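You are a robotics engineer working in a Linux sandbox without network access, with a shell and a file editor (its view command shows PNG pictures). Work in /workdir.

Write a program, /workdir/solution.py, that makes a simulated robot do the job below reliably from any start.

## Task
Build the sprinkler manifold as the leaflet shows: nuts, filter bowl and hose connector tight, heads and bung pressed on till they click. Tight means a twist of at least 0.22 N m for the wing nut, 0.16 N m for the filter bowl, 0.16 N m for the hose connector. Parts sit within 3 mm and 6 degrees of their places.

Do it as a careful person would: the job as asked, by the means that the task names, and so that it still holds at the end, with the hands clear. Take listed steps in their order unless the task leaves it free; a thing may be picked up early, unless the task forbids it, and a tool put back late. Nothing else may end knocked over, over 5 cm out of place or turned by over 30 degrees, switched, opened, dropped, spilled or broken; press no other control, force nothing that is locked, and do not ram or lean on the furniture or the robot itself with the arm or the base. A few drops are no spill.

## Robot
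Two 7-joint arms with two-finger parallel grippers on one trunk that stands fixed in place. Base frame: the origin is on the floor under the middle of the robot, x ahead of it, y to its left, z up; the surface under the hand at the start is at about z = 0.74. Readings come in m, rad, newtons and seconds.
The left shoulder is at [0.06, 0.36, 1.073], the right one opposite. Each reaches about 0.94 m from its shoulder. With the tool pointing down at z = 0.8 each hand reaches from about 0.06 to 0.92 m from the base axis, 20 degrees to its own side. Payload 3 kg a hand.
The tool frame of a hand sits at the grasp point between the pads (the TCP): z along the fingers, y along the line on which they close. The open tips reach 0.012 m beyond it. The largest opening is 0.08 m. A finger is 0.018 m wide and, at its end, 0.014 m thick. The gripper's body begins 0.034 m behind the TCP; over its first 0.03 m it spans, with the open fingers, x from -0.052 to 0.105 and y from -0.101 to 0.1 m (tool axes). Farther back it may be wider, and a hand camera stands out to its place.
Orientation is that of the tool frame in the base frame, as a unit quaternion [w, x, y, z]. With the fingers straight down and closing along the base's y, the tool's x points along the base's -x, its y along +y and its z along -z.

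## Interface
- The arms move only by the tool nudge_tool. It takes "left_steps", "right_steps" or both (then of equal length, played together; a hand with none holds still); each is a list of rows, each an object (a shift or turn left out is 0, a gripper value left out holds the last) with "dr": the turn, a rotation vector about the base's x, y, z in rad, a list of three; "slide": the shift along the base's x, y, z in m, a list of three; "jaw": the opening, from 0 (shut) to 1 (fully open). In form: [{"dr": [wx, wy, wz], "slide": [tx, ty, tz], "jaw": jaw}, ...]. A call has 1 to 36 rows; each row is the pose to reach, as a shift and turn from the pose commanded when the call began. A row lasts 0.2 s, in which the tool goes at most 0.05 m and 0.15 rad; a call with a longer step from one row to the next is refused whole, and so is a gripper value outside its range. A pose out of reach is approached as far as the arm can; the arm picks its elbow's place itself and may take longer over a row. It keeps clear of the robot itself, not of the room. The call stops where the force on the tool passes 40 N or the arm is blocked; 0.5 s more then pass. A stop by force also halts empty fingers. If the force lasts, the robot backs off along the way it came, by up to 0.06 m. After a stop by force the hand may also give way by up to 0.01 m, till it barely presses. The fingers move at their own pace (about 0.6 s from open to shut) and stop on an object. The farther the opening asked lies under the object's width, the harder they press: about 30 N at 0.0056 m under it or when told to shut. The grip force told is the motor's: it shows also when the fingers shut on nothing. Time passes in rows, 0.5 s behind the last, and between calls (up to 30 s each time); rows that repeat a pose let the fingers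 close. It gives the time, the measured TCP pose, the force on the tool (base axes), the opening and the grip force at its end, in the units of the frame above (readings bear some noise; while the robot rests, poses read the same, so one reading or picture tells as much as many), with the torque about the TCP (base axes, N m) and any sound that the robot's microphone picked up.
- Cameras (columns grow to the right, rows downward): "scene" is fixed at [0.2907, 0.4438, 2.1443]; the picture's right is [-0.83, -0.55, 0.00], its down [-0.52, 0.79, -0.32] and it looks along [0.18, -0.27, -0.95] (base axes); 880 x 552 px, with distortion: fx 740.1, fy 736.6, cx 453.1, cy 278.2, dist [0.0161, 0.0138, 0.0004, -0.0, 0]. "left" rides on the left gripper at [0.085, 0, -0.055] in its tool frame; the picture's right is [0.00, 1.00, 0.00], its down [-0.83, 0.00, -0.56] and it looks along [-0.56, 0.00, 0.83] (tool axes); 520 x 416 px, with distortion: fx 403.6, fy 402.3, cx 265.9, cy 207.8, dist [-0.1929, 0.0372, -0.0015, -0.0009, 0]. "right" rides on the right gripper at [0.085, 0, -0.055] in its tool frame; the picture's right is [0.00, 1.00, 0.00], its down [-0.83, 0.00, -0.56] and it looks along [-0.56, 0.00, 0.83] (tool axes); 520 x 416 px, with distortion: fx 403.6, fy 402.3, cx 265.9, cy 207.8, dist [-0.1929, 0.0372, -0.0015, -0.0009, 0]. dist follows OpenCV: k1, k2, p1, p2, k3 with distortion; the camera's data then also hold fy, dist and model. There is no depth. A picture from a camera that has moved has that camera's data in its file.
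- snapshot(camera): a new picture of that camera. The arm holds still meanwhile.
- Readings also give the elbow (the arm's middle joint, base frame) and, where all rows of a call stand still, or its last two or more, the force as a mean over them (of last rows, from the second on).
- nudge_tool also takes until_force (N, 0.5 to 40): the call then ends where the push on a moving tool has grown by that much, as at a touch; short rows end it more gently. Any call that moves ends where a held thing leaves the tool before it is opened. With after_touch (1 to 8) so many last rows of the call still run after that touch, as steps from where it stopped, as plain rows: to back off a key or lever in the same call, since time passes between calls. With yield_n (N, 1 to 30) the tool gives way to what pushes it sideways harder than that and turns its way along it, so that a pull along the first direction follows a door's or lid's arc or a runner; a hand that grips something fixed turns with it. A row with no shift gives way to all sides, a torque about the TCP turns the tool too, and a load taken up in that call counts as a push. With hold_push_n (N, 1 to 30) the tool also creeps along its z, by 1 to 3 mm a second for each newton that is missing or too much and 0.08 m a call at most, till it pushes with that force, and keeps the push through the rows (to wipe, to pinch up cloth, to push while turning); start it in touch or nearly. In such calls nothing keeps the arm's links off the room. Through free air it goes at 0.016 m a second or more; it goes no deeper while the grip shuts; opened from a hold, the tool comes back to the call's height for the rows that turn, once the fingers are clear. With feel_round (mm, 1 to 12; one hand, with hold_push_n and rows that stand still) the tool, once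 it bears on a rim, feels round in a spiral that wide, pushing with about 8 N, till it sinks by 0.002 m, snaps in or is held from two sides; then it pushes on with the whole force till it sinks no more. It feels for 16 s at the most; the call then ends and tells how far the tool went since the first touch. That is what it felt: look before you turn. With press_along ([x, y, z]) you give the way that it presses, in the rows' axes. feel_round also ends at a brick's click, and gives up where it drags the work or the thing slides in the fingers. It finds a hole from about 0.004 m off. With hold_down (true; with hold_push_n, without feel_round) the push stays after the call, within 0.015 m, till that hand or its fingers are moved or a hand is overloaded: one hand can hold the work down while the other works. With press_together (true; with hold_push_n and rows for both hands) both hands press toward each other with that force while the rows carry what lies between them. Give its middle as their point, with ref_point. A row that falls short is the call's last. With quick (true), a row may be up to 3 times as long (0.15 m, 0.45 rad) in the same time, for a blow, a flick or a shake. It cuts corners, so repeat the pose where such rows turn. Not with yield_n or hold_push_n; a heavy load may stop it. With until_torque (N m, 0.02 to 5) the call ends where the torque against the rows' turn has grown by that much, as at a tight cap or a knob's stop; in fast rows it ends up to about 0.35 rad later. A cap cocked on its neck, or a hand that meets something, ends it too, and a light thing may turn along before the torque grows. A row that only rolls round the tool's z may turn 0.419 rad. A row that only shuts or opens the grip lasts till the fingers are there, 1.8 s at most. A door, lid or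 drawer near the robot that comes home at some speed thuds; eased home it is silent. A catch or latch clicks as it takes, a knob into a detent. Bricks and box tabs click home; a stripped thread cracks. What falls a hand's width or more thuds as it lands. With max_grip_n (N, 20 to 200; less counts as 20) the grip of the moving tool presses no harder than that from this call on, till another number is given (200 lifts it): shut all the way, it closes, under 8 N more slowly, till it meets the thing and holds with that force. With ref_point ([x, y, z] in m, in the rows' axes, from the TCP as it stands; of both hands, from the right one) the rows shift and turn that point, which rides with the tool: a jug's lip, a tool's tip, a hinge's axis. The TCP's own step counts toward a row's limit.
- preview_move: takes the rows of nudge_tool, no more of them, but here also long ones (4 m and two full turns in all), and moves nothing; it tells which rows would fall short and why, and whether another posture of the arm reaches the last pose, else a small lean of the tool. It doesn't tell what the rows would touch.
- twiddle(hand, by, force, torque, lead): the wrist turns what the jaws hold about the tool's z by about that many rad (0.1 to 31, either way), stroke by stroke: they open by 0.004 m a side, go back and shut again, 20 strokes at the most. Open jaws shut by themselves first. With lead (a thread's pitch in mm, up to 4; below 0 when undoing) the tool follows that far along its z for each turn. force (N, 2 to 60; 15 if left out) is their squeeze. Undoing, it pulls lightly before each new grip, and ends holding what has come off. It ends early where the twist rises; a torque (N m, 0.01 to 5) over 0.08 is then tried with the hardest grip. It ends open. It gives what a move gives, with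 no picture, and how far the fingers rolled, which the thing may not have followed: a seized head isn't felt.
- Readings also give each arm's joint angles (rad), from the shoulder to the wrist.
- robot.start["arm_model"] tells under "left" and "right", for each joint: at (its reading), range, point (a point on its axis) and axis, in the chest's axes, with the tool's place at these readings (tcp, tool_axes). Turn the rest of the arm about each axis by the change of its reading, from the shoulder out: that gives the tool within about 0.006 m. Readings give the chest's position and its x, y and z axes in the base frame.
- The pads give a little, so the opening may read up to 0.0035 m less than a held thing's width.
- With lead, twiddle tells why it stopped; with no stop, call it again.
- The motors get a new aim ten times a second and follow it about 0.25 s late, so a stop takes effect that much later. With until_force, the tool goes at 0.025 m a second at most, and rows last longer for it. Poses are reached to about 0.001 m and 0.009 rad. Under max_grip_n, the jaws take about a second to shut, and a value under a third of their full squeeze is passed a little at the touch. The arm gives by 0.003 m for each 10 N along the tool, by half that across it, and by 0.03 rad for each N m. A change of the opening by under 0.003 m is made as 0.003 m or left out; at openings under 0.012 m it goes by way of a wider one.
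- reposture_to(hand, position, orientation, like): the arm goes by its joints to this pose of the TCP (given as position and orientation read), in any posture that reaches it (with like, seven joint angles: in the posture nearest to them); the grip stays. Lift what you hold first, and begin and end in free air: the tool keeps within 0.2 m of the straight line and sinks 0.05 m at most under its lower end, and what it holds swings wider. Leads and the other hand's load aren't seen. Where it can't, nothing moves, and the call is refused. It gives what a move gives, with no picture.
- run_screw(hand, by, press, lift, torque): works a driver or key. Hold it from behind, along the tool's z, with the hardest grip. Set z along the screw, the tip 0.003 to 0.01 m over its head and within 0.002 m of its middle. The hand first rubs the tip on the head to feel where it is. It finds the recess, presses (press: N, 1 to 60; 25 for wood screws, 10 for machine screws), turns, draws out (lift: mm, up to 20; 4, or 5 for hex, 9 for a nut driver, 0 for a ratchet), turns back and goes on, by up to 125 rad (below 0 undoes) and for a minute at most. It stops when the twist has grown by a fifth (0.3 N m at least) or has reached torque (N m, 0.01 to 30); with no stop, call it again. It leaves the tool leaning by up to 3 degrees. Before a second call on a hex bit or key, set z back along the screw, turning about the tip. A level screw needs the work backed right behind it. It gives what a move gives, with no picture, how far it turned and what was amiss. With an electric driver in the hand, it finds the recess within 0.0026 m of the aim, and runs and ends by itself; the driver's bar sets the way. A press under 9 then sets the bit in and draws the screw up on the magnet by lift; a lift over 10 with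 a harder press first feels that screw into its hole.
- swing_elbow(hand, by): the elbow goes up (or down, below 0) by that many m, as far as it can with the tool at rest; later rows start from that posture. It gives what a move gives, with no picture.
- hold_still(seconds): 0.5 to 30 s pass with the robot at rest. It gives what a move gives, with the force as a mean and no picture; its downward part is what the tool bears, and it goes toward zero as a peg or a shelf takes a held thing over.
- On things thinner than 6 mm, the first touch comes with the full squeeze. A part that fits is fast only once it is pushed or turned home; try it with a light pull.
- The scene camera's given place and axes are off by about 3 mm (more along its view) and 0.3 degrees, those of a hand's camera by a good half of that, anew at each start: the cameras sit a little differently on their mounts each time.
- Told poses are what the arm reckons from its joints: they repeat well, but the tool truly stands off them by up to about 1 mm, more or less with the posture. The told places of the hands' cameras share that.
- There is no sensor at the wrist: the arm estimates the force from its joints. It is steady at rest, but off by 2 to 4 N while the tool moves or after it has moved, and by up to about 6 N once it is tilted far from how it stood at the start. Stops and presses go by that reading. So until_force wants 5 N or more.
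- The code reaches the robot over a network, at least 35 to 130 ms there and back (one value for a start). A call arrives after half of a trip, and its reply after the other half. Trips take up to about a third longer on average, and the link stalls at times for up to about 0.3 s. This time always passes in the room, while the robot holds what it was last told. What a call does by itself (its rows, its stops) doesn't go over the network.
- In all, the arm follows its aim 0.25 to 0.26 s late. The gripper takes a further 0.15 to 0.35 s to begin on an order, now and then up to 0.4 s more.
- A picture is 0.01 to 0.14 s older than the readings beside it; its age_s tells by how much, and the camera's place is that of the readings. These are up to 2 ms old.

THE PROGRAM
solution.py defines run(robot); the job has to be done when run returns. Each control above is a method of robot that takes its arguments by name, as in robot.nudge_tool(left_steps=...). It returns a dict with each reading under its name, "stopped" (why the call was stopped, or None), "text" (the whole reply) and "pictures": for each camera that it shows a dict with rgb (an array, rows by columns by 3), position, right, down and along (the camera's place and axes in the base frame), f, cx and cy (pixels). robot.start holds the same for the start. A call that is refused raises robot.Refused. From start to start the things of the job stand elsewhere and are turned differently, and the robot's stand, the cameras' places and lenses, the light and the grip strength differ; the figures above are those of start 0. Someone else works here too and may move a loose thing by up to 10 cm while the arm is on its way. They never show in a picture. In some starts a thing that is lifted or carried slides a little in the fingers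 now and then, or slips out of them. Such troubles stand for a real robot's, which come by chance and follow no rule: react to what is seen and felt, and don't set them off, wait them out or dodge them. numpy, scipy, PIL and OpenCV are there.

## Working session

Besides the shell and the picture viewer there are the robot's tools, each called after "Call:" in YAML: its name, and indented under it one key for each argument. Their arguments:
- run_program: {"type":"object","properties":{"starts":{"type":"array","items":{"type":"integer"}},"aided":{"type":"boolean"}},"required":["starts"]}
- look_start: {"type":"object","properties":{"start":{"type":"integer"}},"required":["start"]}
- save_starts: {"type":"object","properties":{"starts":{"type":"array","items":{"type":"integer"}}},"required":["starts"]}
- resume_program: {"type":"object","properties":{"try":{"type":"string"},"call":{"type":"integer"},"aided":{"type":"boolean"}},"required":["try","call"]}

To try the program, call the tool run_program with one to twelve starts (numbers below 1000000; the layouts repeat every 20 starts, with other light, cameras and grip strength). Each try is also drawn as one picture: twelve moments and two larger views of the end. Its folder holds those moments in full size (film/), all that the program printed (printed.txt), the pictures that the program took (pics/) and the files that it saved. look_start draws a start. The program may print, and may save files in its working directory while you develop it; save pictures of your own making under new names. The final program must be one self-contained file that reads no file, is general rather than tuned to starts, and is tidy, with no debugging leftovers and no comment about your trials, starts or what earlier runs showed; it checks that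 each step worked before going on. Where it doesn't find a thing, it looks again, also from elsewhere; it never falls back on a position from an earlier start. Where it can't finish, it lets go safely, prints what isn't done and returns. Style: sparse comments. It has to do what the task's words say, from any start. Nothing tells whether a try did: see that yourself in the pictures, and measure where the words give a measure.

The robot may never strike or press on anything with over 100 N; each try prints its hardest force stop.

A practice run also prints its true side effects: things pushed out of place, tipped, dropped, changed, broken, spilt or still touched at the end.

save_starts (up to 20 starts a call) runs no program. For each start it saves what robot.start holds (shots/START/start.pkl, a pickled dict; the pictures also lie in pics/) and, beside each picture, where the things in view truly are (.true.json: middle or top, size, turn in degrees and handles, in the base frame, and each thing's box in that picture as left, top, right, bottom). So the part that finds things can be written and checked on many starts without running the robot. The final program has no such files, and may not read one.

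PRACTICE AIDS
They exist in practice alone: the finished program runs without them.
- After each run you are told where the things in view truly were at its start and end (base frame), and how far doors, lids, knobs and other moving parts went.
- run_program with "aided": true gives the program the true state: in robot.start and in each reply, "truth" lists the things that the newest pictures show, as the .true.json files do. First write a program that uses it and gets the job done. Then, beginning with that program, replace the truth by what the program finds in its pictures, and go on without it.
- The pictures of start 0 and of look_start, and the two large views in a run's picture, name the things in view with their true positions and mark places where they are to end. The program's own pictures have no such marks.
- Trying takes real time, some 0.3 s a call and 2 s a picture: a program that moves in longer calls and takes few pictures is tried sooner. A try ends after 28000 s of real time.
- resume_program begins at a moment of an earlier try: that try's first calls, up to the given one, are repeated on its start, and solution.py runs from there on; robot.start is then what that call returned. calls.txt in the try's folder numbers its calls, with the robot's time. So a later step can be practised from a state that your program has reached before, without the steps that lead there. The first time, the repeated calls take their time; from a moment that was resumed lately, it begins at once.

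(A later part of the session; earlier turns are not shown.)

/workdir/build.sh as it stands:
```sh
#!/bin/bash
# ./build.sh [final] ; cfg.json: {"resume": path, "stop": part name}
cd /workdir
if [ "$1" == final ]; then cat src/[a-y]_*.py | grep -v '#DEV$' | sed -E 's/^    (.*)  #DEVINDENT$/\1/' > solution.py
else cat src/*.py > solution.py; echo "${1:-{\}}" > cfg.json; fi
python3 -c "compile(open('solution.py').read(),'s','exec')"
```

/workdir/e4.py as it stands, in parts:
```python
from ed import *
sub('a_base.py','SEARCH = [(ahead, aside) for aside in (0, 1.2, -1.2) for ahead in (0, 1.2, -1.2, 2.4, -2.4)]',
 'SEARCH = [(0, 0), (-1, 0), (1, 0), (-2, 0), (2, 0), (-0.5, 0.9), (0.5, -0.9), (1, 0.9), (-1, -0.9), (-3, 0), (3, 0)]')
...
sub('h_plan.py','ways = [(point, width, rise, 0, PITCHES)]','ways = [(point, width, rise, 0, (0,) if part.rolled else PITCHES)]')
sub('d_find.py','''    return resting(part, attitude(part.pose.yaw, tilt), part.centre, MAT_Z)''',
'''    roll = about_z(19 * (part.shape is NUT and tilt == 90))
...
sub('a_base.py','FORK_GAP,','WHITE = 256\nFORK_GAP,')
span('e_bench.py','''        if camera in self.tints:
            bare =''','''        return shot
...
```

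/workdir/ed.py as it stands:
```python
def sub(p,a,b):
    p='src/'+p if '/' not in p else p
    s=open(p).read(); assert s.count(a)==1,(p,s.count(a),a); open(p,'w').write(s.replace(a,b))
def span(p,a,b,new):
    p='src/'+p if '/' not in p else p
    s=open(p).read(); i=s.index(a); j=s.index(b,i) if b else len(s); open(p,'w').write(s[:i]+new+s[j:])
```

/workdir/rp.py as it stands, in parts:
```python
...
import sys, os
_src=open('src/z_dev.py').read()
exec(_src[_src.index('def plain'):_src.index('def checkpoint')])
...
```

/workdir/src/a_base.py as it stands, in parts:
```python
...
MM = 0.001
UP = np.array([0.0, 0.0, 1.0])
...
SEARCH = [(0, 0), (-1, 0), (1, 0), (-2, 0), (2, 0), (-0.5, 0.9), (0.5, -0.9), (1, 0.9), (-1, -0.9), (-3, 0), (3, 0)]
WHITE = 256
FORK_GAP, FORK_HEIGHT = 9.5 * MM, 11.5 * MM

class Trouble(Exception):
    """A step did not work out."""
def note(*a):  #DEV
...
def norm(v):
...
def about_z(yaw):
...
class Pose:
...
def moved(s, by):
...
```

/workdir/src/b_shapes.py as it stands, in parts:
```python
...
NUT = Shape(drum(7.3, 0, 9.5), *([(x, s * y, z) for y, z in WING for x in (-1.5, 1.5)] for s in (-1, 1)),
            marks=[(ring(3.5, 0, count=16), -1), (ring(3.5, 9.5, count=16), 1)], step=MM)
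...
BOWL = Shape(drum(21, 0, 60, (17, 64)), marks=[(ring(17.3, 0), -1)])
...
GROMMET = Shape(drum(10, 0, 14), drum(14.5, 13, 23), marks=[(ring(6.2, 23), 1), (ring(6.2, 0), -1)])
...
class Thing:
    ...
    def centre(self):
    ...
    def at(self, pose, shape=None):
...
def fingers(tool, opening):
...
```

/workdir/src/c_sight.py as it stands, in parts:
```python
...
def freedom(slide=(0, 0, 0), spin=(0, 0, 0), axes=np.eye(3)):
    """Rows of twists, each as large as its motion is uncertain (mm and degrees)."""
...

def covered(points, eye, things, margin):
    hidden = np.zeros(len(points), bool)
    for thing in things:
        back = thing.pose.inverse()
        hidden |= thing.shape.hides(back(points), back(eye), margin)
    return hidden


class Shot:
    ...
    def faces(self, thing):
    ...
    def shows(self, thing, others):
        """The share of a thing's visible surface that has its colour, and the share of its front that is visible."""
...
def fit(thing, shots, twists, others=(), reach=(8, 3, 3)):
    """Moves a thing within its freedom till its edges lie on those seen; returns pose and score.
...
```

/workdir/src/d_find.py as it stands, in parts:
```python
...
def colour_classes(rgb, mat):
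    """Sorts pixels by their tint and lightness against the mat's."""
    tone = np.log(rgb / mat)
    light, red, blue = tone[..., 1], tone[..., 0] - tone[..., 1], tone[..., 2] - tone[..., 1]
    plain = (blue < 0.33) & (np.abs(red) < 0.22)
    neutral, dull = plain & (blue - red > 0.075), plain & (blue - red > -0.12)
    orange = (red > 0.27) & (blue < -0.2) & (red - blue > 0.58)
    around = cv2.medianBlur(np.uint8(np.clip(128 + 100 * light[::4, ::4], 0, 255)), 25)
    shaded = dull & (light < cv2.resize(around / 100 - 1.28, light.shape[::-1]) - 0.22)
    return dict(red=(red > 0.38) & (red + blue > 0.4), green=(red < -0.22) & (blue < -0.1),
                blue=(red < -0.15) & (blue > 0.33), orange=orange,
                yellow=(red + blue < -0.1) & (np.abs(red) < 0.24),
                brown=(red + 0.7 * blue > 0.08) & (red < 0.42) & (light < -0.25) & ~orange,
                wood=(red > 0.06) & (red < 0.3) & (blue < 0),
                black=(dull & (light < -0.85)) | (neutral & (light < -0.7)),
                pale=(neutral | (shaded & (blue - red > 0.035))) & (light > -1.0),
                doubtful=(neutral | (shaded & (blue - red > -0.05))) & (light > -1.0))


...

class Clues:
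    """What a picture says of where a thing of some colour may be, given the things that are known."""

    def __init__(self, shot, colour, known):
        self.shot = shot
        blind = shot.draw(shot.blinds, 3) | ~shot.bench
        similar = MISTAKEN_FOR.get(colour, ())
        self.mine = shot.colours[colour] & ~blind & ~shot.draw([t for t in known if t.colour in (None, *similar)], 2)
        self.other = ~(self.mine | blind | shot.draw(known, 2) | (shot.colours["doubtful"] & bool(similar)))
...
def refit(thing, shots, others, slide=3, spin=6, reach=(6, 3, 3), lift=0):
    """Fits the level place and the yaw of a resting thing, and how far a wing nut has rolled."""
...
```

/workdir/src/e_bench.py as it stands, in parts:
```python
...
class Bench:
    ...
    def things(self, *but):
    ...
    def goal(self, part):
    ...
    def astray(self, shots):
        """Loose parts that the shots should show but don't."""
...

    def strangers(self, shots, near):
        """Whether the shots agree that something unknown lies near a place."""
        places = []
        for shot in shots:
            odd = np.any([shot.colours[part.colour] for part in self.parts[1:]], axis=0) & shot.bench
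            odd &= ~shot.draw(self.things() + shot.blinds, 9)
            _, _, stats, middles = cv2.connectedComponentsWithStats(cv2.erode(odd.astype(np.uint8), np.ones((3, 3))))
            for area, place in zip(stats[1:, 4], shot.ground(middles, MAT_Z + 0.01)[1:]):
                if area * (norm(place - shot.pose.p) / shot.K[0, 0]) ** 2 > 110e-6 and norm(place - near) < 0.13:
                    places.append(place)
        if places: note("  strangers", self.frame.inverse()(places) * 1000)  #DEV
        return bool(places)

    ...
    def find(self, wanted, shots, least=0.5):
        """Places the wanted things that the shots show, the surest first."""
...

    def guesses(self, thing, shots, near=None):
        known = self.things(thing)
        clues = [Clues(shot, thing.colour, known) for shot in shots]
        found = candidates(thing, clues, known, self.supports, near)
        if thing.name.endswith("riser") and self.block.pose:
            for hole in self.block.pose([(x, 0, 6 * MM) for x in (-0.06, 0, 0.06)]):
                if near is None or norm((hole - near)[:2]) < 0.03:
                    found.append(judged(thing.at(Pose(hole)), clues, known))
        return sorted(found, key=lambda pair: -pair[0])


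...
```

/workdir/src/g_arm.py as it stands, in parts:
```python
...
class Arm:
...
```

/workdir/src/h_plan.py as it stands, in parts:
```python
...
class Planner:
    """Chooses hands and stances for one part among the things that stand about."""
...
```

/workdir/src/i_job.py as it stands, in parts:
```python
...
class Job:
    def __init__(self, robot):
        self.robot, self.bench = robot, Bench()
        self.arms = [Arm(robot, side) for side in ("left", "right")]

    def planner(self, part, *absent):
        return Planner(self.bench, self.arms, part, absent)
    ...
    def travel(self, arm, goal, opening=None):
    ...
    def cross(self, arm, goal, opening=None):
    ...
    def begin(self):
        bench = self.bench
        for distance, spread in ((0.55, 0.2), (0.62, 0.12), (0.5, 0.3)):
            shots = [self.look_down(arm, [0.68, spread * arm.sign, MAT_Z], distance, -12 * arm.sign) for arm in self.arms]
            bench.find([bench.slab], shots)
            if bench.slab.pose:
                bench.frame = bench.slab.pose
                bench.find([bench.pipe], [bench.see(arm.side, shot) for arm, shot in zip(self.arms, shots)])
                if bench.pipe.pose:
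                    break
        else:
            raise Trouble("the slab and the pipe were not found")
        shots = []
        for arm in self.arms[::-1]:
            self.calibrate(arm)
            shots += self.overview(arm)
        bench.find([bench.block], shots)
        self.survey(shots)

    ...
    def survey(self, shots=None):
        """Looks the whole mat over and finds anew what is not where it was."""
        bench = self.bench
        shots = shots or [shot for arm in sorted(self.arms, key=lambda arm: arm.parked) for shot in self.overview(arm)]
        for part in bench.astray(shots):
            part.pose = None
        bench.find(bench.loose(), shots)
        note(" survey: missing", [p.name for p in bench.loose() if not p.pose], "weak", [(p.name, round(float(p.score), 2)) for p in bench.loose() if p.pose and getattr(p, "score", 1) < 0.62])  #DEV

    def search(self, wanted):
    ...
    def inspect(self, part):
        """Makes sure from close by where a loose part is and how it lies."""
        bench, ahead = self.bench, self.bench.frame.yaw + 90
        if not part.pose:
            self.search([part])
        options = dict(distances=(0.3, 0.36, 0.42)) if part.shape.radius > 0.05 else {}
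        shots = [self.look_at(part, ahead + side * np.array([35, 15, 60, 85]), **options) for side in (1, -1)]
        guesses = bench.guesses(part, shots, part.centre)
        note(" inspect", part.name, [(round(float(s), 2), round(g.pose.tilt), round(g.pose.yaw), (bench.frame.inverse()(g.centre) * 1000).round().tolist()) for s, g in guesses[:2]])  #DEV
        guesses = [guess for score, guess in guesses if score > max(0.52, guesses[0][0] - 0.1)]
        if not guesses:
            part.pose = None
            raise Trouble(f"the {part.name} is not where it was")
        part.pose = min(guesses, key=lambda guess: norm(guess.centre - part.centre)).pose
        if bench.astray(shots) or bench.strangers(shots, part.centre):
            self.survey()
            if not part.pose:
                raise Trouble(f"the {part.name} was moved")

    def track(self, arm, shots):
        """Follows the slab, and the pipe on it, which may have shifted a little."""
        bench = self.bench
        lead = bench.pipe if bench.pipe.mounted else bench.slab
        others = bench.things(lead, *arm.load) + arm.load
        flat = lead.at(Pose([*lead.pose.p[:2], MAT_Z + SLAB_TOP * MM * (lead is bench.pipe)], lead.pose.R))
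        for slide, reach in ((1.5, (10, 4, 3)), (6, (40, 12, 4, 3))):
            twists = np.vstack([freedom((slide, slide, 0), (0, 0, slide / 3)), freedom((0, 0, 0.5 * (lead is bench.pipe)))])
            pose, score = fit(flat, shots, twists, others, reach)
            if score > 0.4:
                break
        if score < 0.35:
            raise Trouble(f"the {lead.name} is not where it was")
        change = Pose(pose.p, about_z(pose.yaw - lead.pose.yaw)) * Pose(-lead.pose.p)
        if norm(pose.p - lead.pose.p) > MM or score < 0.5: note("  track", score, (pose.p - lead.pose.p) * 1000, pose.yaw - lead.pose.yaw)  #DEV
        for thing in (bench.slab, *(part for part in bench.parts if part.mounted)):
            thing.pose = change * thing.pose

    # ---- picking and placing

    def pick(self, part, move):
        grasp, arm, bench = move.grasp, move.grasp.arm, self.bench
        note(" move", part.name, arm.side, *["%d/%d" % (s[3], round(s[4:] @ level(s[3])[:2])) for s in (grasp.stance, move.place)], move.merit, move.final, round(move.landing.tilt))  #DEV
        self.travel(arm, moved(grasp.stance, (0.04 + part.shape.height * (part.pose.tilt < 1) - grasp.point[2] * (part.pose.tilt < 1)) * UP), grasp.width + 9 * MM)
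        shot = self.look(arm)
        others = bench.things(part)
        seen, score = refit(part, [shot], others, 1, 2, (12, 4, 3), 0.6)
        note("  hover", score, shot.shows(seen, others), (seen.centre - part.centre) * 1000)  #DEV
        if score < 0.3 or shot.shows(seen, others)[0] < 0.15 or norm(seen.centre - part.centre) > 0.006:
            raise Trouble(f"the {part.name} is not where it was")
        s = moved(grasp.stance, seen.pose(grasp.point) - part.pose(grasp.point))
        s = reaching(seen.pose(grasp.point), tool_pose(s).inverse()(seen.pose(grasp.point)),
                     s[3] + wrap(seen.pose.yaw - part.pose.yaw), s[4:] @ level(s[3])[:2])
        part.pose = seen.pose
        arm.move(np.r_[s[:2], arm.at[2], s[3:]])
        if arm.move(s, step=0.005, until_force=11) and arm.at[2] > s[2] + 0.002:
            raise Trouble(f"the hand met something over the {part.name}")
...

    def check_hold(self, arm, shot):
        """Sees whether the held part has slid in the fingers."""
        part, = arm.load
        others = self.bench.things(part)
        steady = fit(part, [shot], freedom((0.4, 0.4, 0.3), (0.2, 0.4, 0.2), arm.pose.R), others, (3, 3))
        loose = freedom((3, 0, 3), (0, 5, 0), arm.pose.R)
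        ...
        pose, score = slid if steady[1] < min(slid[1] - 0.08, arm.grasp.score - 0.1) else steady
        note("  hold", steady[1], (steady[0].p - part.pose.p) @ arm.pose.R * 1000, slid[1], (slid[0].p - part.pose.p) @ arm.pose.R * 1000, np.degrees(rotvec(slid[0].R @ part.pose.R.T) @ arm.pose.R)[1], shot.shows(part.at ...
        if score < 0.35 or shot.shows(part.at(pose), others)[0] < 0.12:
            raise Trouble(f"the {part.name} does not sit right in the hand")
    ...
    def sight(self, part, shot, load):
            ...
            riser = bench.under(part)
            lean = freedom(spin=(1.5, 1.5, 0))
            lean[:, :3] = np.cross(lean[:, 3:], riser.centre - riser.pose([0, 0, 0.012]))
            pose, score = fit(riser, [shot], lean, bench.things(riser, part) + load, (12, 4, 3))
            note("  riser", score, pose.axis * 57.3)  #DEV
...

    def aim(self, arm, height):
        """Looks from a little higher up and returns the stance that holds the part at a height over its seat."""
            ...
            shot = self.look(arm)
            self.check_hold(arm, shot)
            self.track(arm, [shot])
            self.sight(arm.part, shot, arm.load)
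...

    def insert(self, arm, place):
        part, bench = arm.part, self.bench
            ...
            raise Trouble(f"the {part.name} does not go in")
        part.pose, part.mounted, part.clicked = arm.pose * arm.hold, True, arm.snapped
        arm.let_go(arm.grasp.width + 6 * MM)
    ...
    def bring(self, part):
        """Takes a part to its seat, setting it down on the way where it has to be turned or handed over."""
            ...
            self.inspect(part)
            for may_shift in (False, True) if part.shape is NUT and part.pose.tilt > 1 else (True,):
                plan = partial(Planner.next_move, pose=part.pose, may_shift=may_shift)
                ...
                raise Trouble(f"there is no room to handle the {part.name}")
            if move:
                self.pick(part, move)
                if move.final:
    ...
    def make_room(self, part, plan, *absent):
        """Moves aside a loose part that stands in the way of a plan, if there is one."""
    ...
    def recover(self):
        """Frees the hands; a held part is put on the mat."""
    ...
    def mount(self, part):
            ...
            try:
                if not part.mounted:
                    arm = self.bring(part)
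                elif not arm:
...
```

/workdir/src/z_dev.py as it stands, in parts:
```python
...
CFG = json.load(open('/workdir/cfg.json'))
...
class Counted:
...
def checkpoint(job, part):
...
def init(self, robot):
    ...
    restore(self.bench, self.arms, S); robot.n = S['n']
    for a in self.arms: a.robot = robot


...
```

View /workdir/v/a.png

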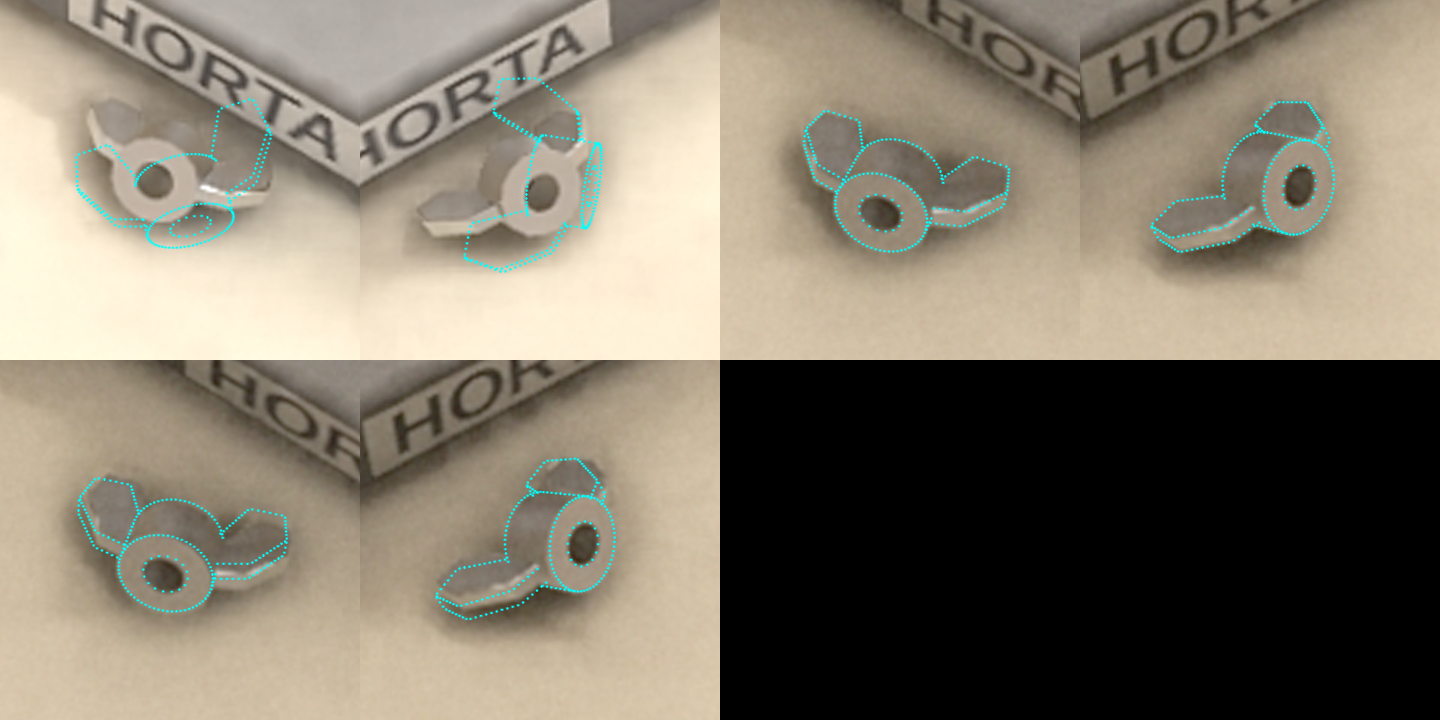

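```bash
cd /workdir && cat > e5.py <<'E'
from ed import *
span('d_find.py','''    return dict(red=(red > 0.38)''','''class Clues''','''    black = (dull & (light < -0.85)) | (neutral & (light < -0.7))
    doubtful = (neutral | (shaded & (blue - red > -0.05))) & (light > -1.0)
    return dict(red=(red > 0.38) & (red + blue > 0.4), green=(red < -0.22) & (blue < -0.1),
                blue=(red < -0.15) & (blue > 0.33), orange=orange,
                yellow=(red + blue < -0.1) & (np.abs(red) < 0.24),
                brown=(red + 0.7 * blue > 0.08) & (red < 0.42) & (light < -0.25) & ~orange,
                wood=(red > 0.06) & (red < 0.3) & (blue < 0),
                pale=(neutral | (shaded & (blue - red > 0.035))) & (light > -1.0),
                black=black, doubtful=doubtful, dim=black | doubtful)


MISTAKEN_FOR = dict(pale=("pale", "black", "brown", "blue"), dim=("pale", "black", "brown", "blue", "wood"),
                    black=("pale", "black", "brown", "wood"), brown=("wood", "orange", "red"), wood=("brown", "orange"))


''')
span('e_bench.py','''    def guesses(self, thing, shots, near=None):''','''        found = candidates''','''    def guesses(self, thing, shots, near=None, colour=None):
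        known = self.things(thing)
        clues = [Clues(shot, colour or thing.colour, known) for shot in shots]
''')
sub('e_bench.py','''    def strangers(self''','''    def shift(self, old, new):
        """Moves the slab with all that is mounted on it, as one of these has moved."""
        change = Pose(new.p, about_z(new.yaw - old.yaw)) * Pose(-old.p)
        for thing in (self.slab, *(part for part in self.parts if part.mounted)):
            thing.pose = change * thing.pose

    def refind(self, thing, shots):
        """The pose of the slab or the block, found anew if it is not where it was."""
        seen = [shot for shot in shots if shot.faces(thing)]
        if refit(thing, seen, self.things(thing), 1, 0.5, (3, 3))[1] > 0.5:
            return thing.pose
        guesses = self.guesses(thing, shots)
        note("  refind", thing.name, [(round(float(s), 2), (g.pose.p - thing.pose.p) * 1000) for s, g in guesses[:1]])  #DEV
        return guesses[0][1].pose if guesses and guesses[0][0] > 0.5 else thing.pose

    def strangers(self''')
sub('i_job.py','''        for part in bench.astray(shots):
            part.pose = None
''','''        bench.shift(bench.slab.pose, bench.refind(bench.slab, shots))
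        if bench.block.pose:
            bench.block.pose = bench.refind(bench.block, shots)
        bench.find([bench.block], shots)
        for part in bench.astray(shots):
            part.pose = None
''')
sub('i_job.py','''        bench.find([bench.block], shots)
        self.survey(shots)''','''        self.survey(shots)''')
sub('i_job.py','''        guesses = bench.guesses(part, shots, part.centre)
''','''        guesses = bench.guesses(part, shots, part.centre)
        if part.shape is NUT and not any(score > 0.52 for score, _ in guesses):
            guesses = bench.guesses(part, shots, part.centre, "dim")
''')
span('i_job.py','''        change = Pose(pose.p, about_z''','''    # ---- picking''','''        if norm(pose.p - lead.pose.p) > MM or score < 0.5: note("  track", score, (pose.p - lead.pose.p) * 1000, pose.yaw - lead.pose.yaw)  #DEV
        bench.shift(lead.pose, pose)

''')
sub('i_job.py','''        if score < 0.35:
            raise Trouble(f"the {lead.name} is not where it was")''','''        if score < 0.35:
            self.stale = True
            raise Trouble(f"the {lead.name} is not where it was")''')
sub('i_job.py','''        self.arms = [Arm(robot, side) for side in ("left", "right")]
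''','''        self.arms = [Arm(robot, side) for side in ("left", "right")]
        self.stale = False
''')
sub('z_dev.py','''    for a in self.arms: a.robot = robot''','''    for a in self.arms: a.robot = robot
    self.stale = False''')
sub('i_job.py','''        bench.find(bench.loose(), shots)
''','''        bench.find(bench.loose(), shots)
        self.stale = False
''')
sub('i_job.py','''                if not part.mounted:
                    arm = self.bring(part)''','''                if self.stale:
                    self.survey()
                if not part.mounted:
                    arm = self.bring(part)''')
sub('i_job.py','''        if score < 0.3 or shot.shows(seen, others)[0] < 0.15 or norm(seen.centre - part.centre) > 0.006:''',
'''        if score < (0.3 if shot.shows(seen, others)[0] > 0.15 else 0.6) or norm(seen.centre - part.centre) > 0.006:''')
span('i_job.py','''    def check_hold(self, arm, shot):''','''        note("  hold"''','''    def check_hold(self, arm, shot, pushed=False):
        """Sees whether the held part has slid or swung in the fingers."""
        part, = arm.load
        others = self.bench.things(part)
        swing = hinged(freedom(spin=(0.2, 3 if pushed else 0.4, 0.2), axes=arm.pose.R), part, arm.grasp.point)
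        firm = np.vstack([freedom((0.4, 0.4, 0.3), axes=arm.pose.R), swing])
        loose = np.vstack([freedom((3, 0, 3), (0, 5, 0), arm.pose.R), freedom((0, 0.4, 0), axes=arm.pose.R)])
        steady = fit(part, [shot], firm, others, (3, 3, 3))
        slid = fit(part, [shot], loose, others, (20, 8, 3, 3))
        pose, score = slid if steady[1] < min(slid[1] - 0.08, arm.grasp.score - 0.1) else steady
        arm.grasp.score = max(arm.grasp.score, score)
''')
sub('c_sight.py','''def covered(''','''def hinged(twists, thing, point):
    """The same turns, but about a point of a thing instead of its centre."""
    return np.hstack([np.cross(twists[:, 3:], thing.centre - thing.pose(point)), twists[:, 3:]])


def covered(''')
sub('i_job.py','''            lean = freedom(spin=(1.5, 1.5, 0))
            lean[:, :3] = np.cross(lean[:, 3:], riser.centre - riser.pose([0, 0, 0.012]))
''','''            lean = hinged(freedom(spin=(1.5, 1.5, 0)), riser, [0, 0, 0.012])
''')
sub('i_job.py','def aim(self, arm, height):','def aim(self, arm, height, pushed):')
sub('i_job.py','''            self.check_hold(arm, shot)
            self.track''','''            self.check_hold(arm, shot, pushed)
            self.track''')
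span('i_job.py','''    def insert(self, arm, place):''','''        part.pose, part.mounted, part.clicked''','''    def push_in(self, arm, start):
        """Lowers the held part, pushing harder as long as it goes on in; returns whether it went in."""
        part = arm.part
        rim = part.rim - part.seat[2]
        stages = [(7, -2)] + [stage for stage in PUSHES if stage[0] <= part.push and part.shape is not GROMMET]
        for force, least in stages:
            way = 0.012 if part.shape is GROMMET else rim + 0.01 + force * 0.0006
            arm.move(moved(start, -way * UP), step=0.001, until_force=force)
            sunk = (self.bench.goal(part).p[2] + rim - (arm.pose * arm.hold).p[2]) / MM
            note("  push", force, "%.1f/%.0f" % (sunk, rim * 1000), (arm.pose.p - start[:3])[:2] * 1000)  #DEV
            if arm.snapped or sunk < least:
                break
        return sunk > (4 if len(stages) > 1 or part.shape is NUT else 2.5) or part.shape is BOWL

    def insert(self, arm, place):
        part = arm.part
        rim = part.rim - part.seat[2]
        self.travel(arm, moved(place, (rim + 0.012) * UP))
        for offset in SEARCH:
            start = self.aim(arm, rim + 0.004, any(offset))
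            start = moved(start, about_z(start[3]) @ np.r_[offset, 0] * MM)
            if any(offset): note("  offset", offset)  #DEV
            arm.move(moved(start, 0.008 * UP), start, step=0.004)
            arm.touching, arm.at[:2] = True, arm.pose.p[:2]
            arm.move(start)
            if self.push_in(arm, start):
                break
            arm.move(moved(start, 0.008 * UP), step=0.004)
            arm.touching = False
        else:
            raise Trouble(f"the {part.name} does not go in")
''')
span('i_job.py','''            for may_shift in (False, True) if part.shape''','''            if move:
                self.pick(part, move)''','''            plan = partial(Planner.next_move, pose=part.pose)
            move = plan(self.planner(part))
            if not move and not self.make_room(part, plan):
                raise Trouble(f"there is no room to handle the {part.name}")
''')
E
./py e5.py && cat t6.py && (./py t6.py 0,1,2,3,4,5,6,7,8,9 > /tmp/a.txt 2>&1 & ./py t6.py 10,11,12,13,14,15,16,17,18,19 > /tmp/b.txt 2>&1; wait); cat /tmp/a.txt /tmp/b.txt | cut -c1-260
```

```text
from vis import *
import sys
D=dataset()
class Rb: pass
def layout(n):
    rb=Rb(); rb.start=pickle.load(open('shots/%d/start.pkl'%n,'rb'))
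    T=list(D[n+20]['T']) if n+20 in D else []
    for f in glob.glob('shots/%d/pics/*.true.json'%n):
        for t in json.load(open(f))['things']:
            if not any(k['name']==t['name'] and norm(np.array(k['centre'])-t['centre'])<0.012 for k in T): T.append(t)
    B=Bench(); by=lambda n:[t for t in T if t['name']==n]
    if by('mounting slab'): t=by('mounting slab')[0]; c=np.array(t['centre']); yaw=t['yaw']
    else:
        r=(by('long riser')+by('medium riser'))[0]; yaw=r['yaw']; c=np.array(r['centre'])-(0.295 if r['name'][0]=='l' else 0.235)*level(yaw)-0.035*level(yaw+90)
    yaw=wrap(yaw+90,180)-90
    B.frame=B.slab.pose=Pose([*c[:2],MAT_Z],about_z(yaw)); B.block.pose=B.frame*Pose([0.295,0.035,0])
    used=[]
    for p in B.parts:
        c=[t for t in by(tname(p.name)) if not any(t is u for u in used)]
        if not c: continue
        t=c[0]; used.append(t); yw=t['yaw']
        if p.shape is NUT: yw-=90
        tilt=t['tilt'] if t['tilt'] in(0,180) else p.lying
        sup=t['foot_top_z'][0] if tilt in(0,180) else (MAT_Z if abs(B.frame.inverse()(t['centre'])[0])<0.455 else TABLE_Z)
        p.pose=resting(p,attitude(yw,tilt),np.array(t['centre']),sup).pose
    if not B.pipe.pose: B.pipe.pose=B.frame*Pose([0,-0.15,0])
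    return B,[Arm(rb,s) for s in('left','right')]
def d(s): return '%d/%d'%(s[3],np.sign(s[4:]@level(s[3])[:2])*round(norm(s[4:])))
if __name__=='__main__':
  for n in [int(a) for a in sys.argv[1].split(',')]:
    B,A=layout(n); t0=time.time(); out=[]
    for p in B.parts:
        o=p.name.replace("riser's ",'')+':'
        J=object.__new__(Job); J.bench,J.arms=B,A
        if p.pose:
            J.inspect=lambda q:None
            def pick(q,m):
                global o,cur
                cur=q,m
                if q is not p: o+=' [%s]'%q.name
                if m.merit<3 or not m.final or norm(m.place[4:])>21: o+=' %s %s>%s m%.1f'%(m.grasp.arm.side[0],d(m.grasp.stance),d(m.place),m.merit)+'E'*int(m.grasp.endwise)
            def set_down(a,pl):
                global o
                q,m=cur; q.pose=settled(q.at(m.landing)).pose; o+=' @%d,%d'%tuple(B.frame.inverse()(q.centre)[:2]*1000)+('LYING' if q.pose.tilt>1 else ' t%d'%m.landing.tilt)
            J.pick,J.set_down,J.insert=pick,set_down,lambda a,b:None
            try: J.bring(p)
            except Trouble as e: o+=' NONE'
        p.mounted=True
        p.pose=B.goal(p); P=Planner(B,A,p)
        if p.shape is NUT: r=Planner(B,A,p,(B.slab,B.pipe)).fork_stroke(); o+=' FORK '+(str((r[0].side[0],r[1].keywords['lean'],int(r[2]))) if r else 'NONE')
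        if p.shape in(BOWL,CONNECTOR): r=P.gripping_stroke(); o+=' TURN '+(str((r[0].side[0],r[1].keywords['pitch'],int(r[2]),int(r[3]))) if r else 'NONE')
        if p.push and not P.pressing(): o+=' NOPRESS'
        if not o.endswith(':'): out.append(o)
    print(n,np.round(B.frame.p[:2],2),'%.0fs'%(time.time()-t0),' | '.join(out),flush=True)
0 [ 0.68 -0.  ] 18s left wing nut: r 37/35>30/-30 m4.5 @-61,-150 t24 FORK ('r', 10, 155) | right wing nut: r 55/10>84/10 m3.0E @-68,-151LYING r -6/0>150/-55 m3.5 @-62,-179 t35 FORK ('l', 19, 50) | filter bowl: l 1/-10>-6/-10 m3.5 @-60,-111LYING r -6/30>90/-52 
1 [0.78 0.04] 14s left wing nut: l -19/-20>-120/35 m4.5 @-2,-150 t35 FORK ('l', 10, 70) | right wing nut: l -27/10>-185/10 m3.3 @0,-147LYING r -5/0>150/-55 m3.8 @-2,-156 t34 FORK ('r', 19, 155) | filter bowl: l -36/0>-185/0 m3.4 @0,-111LYING r -5/38>120/-48 m3
2 [0.64 0.12] 17s left wing nut: l -141/-38>-120/28 m3.9 @58,-150 t24 FORK ('r', 10, 170) | right wing nut: l 27/-20>5/-20 m3.2 @0,-120LYING r 5/0>150/-55 m3.7 @-3,-179 t34 FORK ('r', 19, 165) | filter bowl: l -139/20>-90/-58 m4.2 @-57,-152 t12 TURN ('l', 0, 6
3 [ 0.65 -0.01] 19s left wing nut: l -20/-38>-120/28 m4.8 @-121,-151 t24 FORK ('r', 10, 155) | right wing nut: l 101/-20>-90/35 m2.9 @-262,99 t35 FORK NONE | filter bowl: l 42/-10>-5/-10 m3.1 @-60,-111LYING r 175/-38>120/48 m3.6 @180,-174 t3 TURN ('r', 0, 110,
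4 [0.79 0.12] 14s left wing nut: l -105/-45>-120/34 m4.4 @0,-151 t10 FORK ('l', 10, 80) | right wing nut: l 22/10>-120/-45 m4.1 @2,-126 t34 FORK ('r', 19, 160) | filter bowl: l 55/30>-89/30 m3.2E @-120,-152LYING r 1/30>-60/-52 m4.4 @1,-151 t8 TURN ('l', 0, 65,
5 [ 0.7  -0.02] 18s left wing nut: l -104/10>-30/-45 m3.7 @-58,-149 t34 FORK ('r', 10, 155) | right wing nut: l 41/-10>-93/-10 m3.1E @-8,-152LYING r -2/0>150/-55 m3.6 @-182,-179 t35 FORK ('l', 19, 50) | filter bowl: l 77/-15>-93/-15 m3.0E @-60,-152LYING r 177/
6 [0.75 0.05] 13s left wing nut: l -24/10>-30/-45 m4.3 @-58,-149 t34 FORK ('r', 10, 160) | right wing nut: FORK ('r', 19, 155) | filter bowl: l -36/-45>-120/41 m4.7 @-60,-151 t3 TURN ('l', 0, 55, -95) | hose connector: l -109/-51>-90/36 m3.6 @-179,-124 t3 TURN
7 [0.74 0.05] 15s left wing nut: l 60/-10>0/-10 m3.1 @-60,-120LYING r 0/0>150/-55 m3.6 @-62,-156 t35 FORK ('r', 10, 160) | right wing nut: l 6/-10>0/-10 m3.2 @0,-119LYING r 0/0>150/-55 m3.7 @-2,-179 t35 FORK ('r', 19, 150) | filter bowl: l 2/-38>-120/40 m4.7 @
8 [0.69 0.03] 14s left wing nut: l 47/30>-30/-36 m4.3 @-59,-150 t24 FORK ('r', 10, 160) | right wing nut: l -5/10>0/-45 m3.9 @0,-149 t34 FORK ('r', 19, 160) | filter bowl: l -85/38>-30/-48 m4.9 @-59,-151 t3 TURN ('l', 0, 55, -95) | hose connector: l 31/-10>-4/
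9 [ 0.77 -0.01] 15s left wing nut: l 4/0>-88/0 m3.0E @-68,-152LYING r 2/0>60/-55 m3.5 @115,-172 t35 FORK ('r', 10, 155) | right wing nut: l 67/10>-90/-45 m4.3 @-57,-152 t34 FORK ('l', 19, 50) | filter bowl: l 27/-55>-120/31 m4.8 @-60,-151 t3 TURN ('l', 0, 55, 
10 [0.69 0.01] 17s left wing nut: l -86/38>-30/-42 m5.2 @-59,-151 t10 FORK ('r', 10, 160) | right wing nut: l -49/0>-186/0 m3.1 @0,-120LYING r -6/0>150/-55 m3.6 @-122,-156 t35 FORK NONE | filter bowl: l 27/-30>-120/52 m4.7 @-61,-151 t8 TURN ('r', 0, 110, -40) 
11 [0.8  0.02] 14s left wing nut: l 54/10>0/-45 m3.6 @-299,-149 t34 FORK ('l', 10, 65) | right wing nut: l -26/-10>0/45 m3.0 @180,-154 t34 FORK ('l', 19, 55) | filter bowl: l -93/-45>-90/37 m4.6 @-121,-125 t8 TURN ('l', 0, 55, -95) | hose connector: l 2/-10>0/
12 [ 0.79 -0.01] 14s left wing nut: l -32/10>-90/-45 m4.5 @-117,-152 t34 FORK ('r', 10, 155) | right wing nut: l 102/0>-150/-55 m2.7 @1,-177 t35 FORK ('l', 19, 55) | filter bowl: l -127/-48>-90/38 m4.2 @-180,-124 t3 TURN ('l', 0, 55, -95) | bung: l 5/0>-30/0 m
13 [0.75 0.09] 15s left wing nut: l -82/10>0/-45 m4.0 @0,-149 t34 FORK ('r', 10, 155) | right wing nut: l -95/-20>-120/35 m2.4 @117,-173 t34 FORK ('r', 19, 155) | filter bowl: l -5/-30>-90/52 m4.3 @-61,-151 t8 TURN ('l', 0, 60, -90) | hose connector: l 5/0>-17
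14 [0.8  0.04] 16s left wing nut: l 87/10>-90/-45 m3.7 @-57,-151 t34 FORK ('l', 10, 70) | right wing nut: [filter bowl] l -181/20>0/20 m6.0 @-259,87LYING l 11/0>-150/-55 m3.3 @61,-177 t34 FORK ('r', 19, 150) | filter bowl: l -180/-20>-1/-20 m3.7 @-119,-112LYIN
15 [0.8  0.11] 13s left wing nut: r -7/30>120/-49 m4.7 @59,-152 t10 FORK ('l', 10, 80) | right wing nut: l 35/0>-30/-55 m3.0 @-178,-172 t35 FORK ('r', 19, 160) | filter bowl: l 19/0>-180/0 m3.5 @0,-111LYING r 0/41>120/-45 m4.0 @59,-125 t3 TURN ('l', 0, 60, -90
16 [0.67 0.16] 13s left wing nut: l -120/30>-30/-36 m4.9 @1,-150 t24 FORK ('r', 10, 170) | right wing nut: l 127/0>-150/-55 m2.7 @181,-177 t35 FORK ('r', 19, 165) | filter bowl: l -43/-38>-120/48 m4.7 @0,-151 t3 TURN ('l', 0, 65, -85) | hose connector: l -42/3
17 [ 0.82 -0.08] 13s left wing nut: l 33/-38>-120/28 m4.9 @-121,-151 t24 FORK ('r', 10, 150) | right wing nut: r 25/20>120/-46 m4.4 @-61,-153 t24 FORK ('r', 19, 135) | filter bowl: l 7/10>-185/10 m3.4 @-120,-139LYING r -5/38>-60/-48 m3.9 @-59,-151 t3 TURN ('r'
18 [0.72 0.11] 15s left wing nut: l -88/20>0/-46 m3.3 @-239,-122 t24 FORK ('r', 10, 165) | right wing nut: l -98/0>-88/0 m3.3E @8,-152LYING r 2/0>150/-55 m3.8 @-2,-179 t35 FORK ('r', 19, 160) | filter bowl: l 14/-51>-120/35 m4.9 @0,-151 t3 TURN ('l', 0, 60, -9
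19 [0.67 0.04] 14s left wing nut: l -73/-42>-150/24 m3.9 @-61,-150 t24 FORK ('r', 10, 160) | right wing nut: r 254/0>150/-55 m2.7 @-121,-177 t35 FORK NONE | filter bowl: r 217/-30>120/52 m3.3 @61,-151 t8 TURN ('l', 0, 55, -95) | hose connector: l -94/41>-90/-4
```

```bash
cd /workdir && cat > e6.py <<'E'
from ed import *
sub('a_base.py','WHITE = 256\n','PUSHES = [(13, 0.9), (20, 2.2), (27, 3.4), (34, 4.7)]  # N, and the mm that a part must have sunk by then\nWHITE = 256\n')
E
./py e6.py && cat > x6.py <<'E'
import traceback
T0=time.time(); LIMIT=CFG.get('minutes',24)*60
_ga=Counted.__getattr__
def _limited(self,name):
    if time.time()-T0>LIMIT: note('TIME',self.n); raise SystemExit
    return _ga(self,name)
Counted.__getattr__=_limited
def experiment(job):
    B=job.bench; n=int(os.getcwd().split('start')[-1])
    job.begin()
    first=CFG['first'].get(str(n),1)
    for p in [B.pipe]+B.parts[first:]+B.parts[1:first]*CFG.get('cycle',0):
        job.checkpoint(p); note('   wall',round((time.time()-T0)/60,1))
        try: p.done=job.mount(p)
        except Exception: note('!!CRASH',traceback.format_exc()[-700:]); job.recover()
        if not p.done: note('!!FAILED',p.name)
    note('END',job.robot.n,max(a.reply['t'] for a in job.arms),round((time.time()-T0)/60,1))
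E
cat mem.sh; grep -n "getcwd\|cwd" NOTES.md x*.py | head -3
./build.sh '{"exp":"x6.py","minutes":23,"first":{"60":1,"70":1,"74":1,"72":1,"61":3,"64":3,"77":3,"65":3,"69":7,"71":7,"80":7,"75":7}}'
```

```text
#!/bin/bash
# logs the lowest free memory while runs go on
pkill -f memloop 2>/dev/null; nohup bash -c ': memloop; for i in $(seq 900); do free -m | awk "NR==2{print \$7}"; sleep 10; done' > /tmp/mem.txt 2>&1 &
x1.py:2:    print(os.getcwd(),os.path.exists('/workdir/NOTES.md'))
x6.py:9:    B=job.bench; n=int(os.getcwd().split('start')[-1])
```

```bash
cd /workdir && grep -h "True\|False" runs/00[3-9]_start3/printed.txt runs/01[0-2]_start3/printed.txt | head -3; ./mem.sh
```

```text
/workdir/runs/009_start3 True
/workdir/runs/010_start3 True
```

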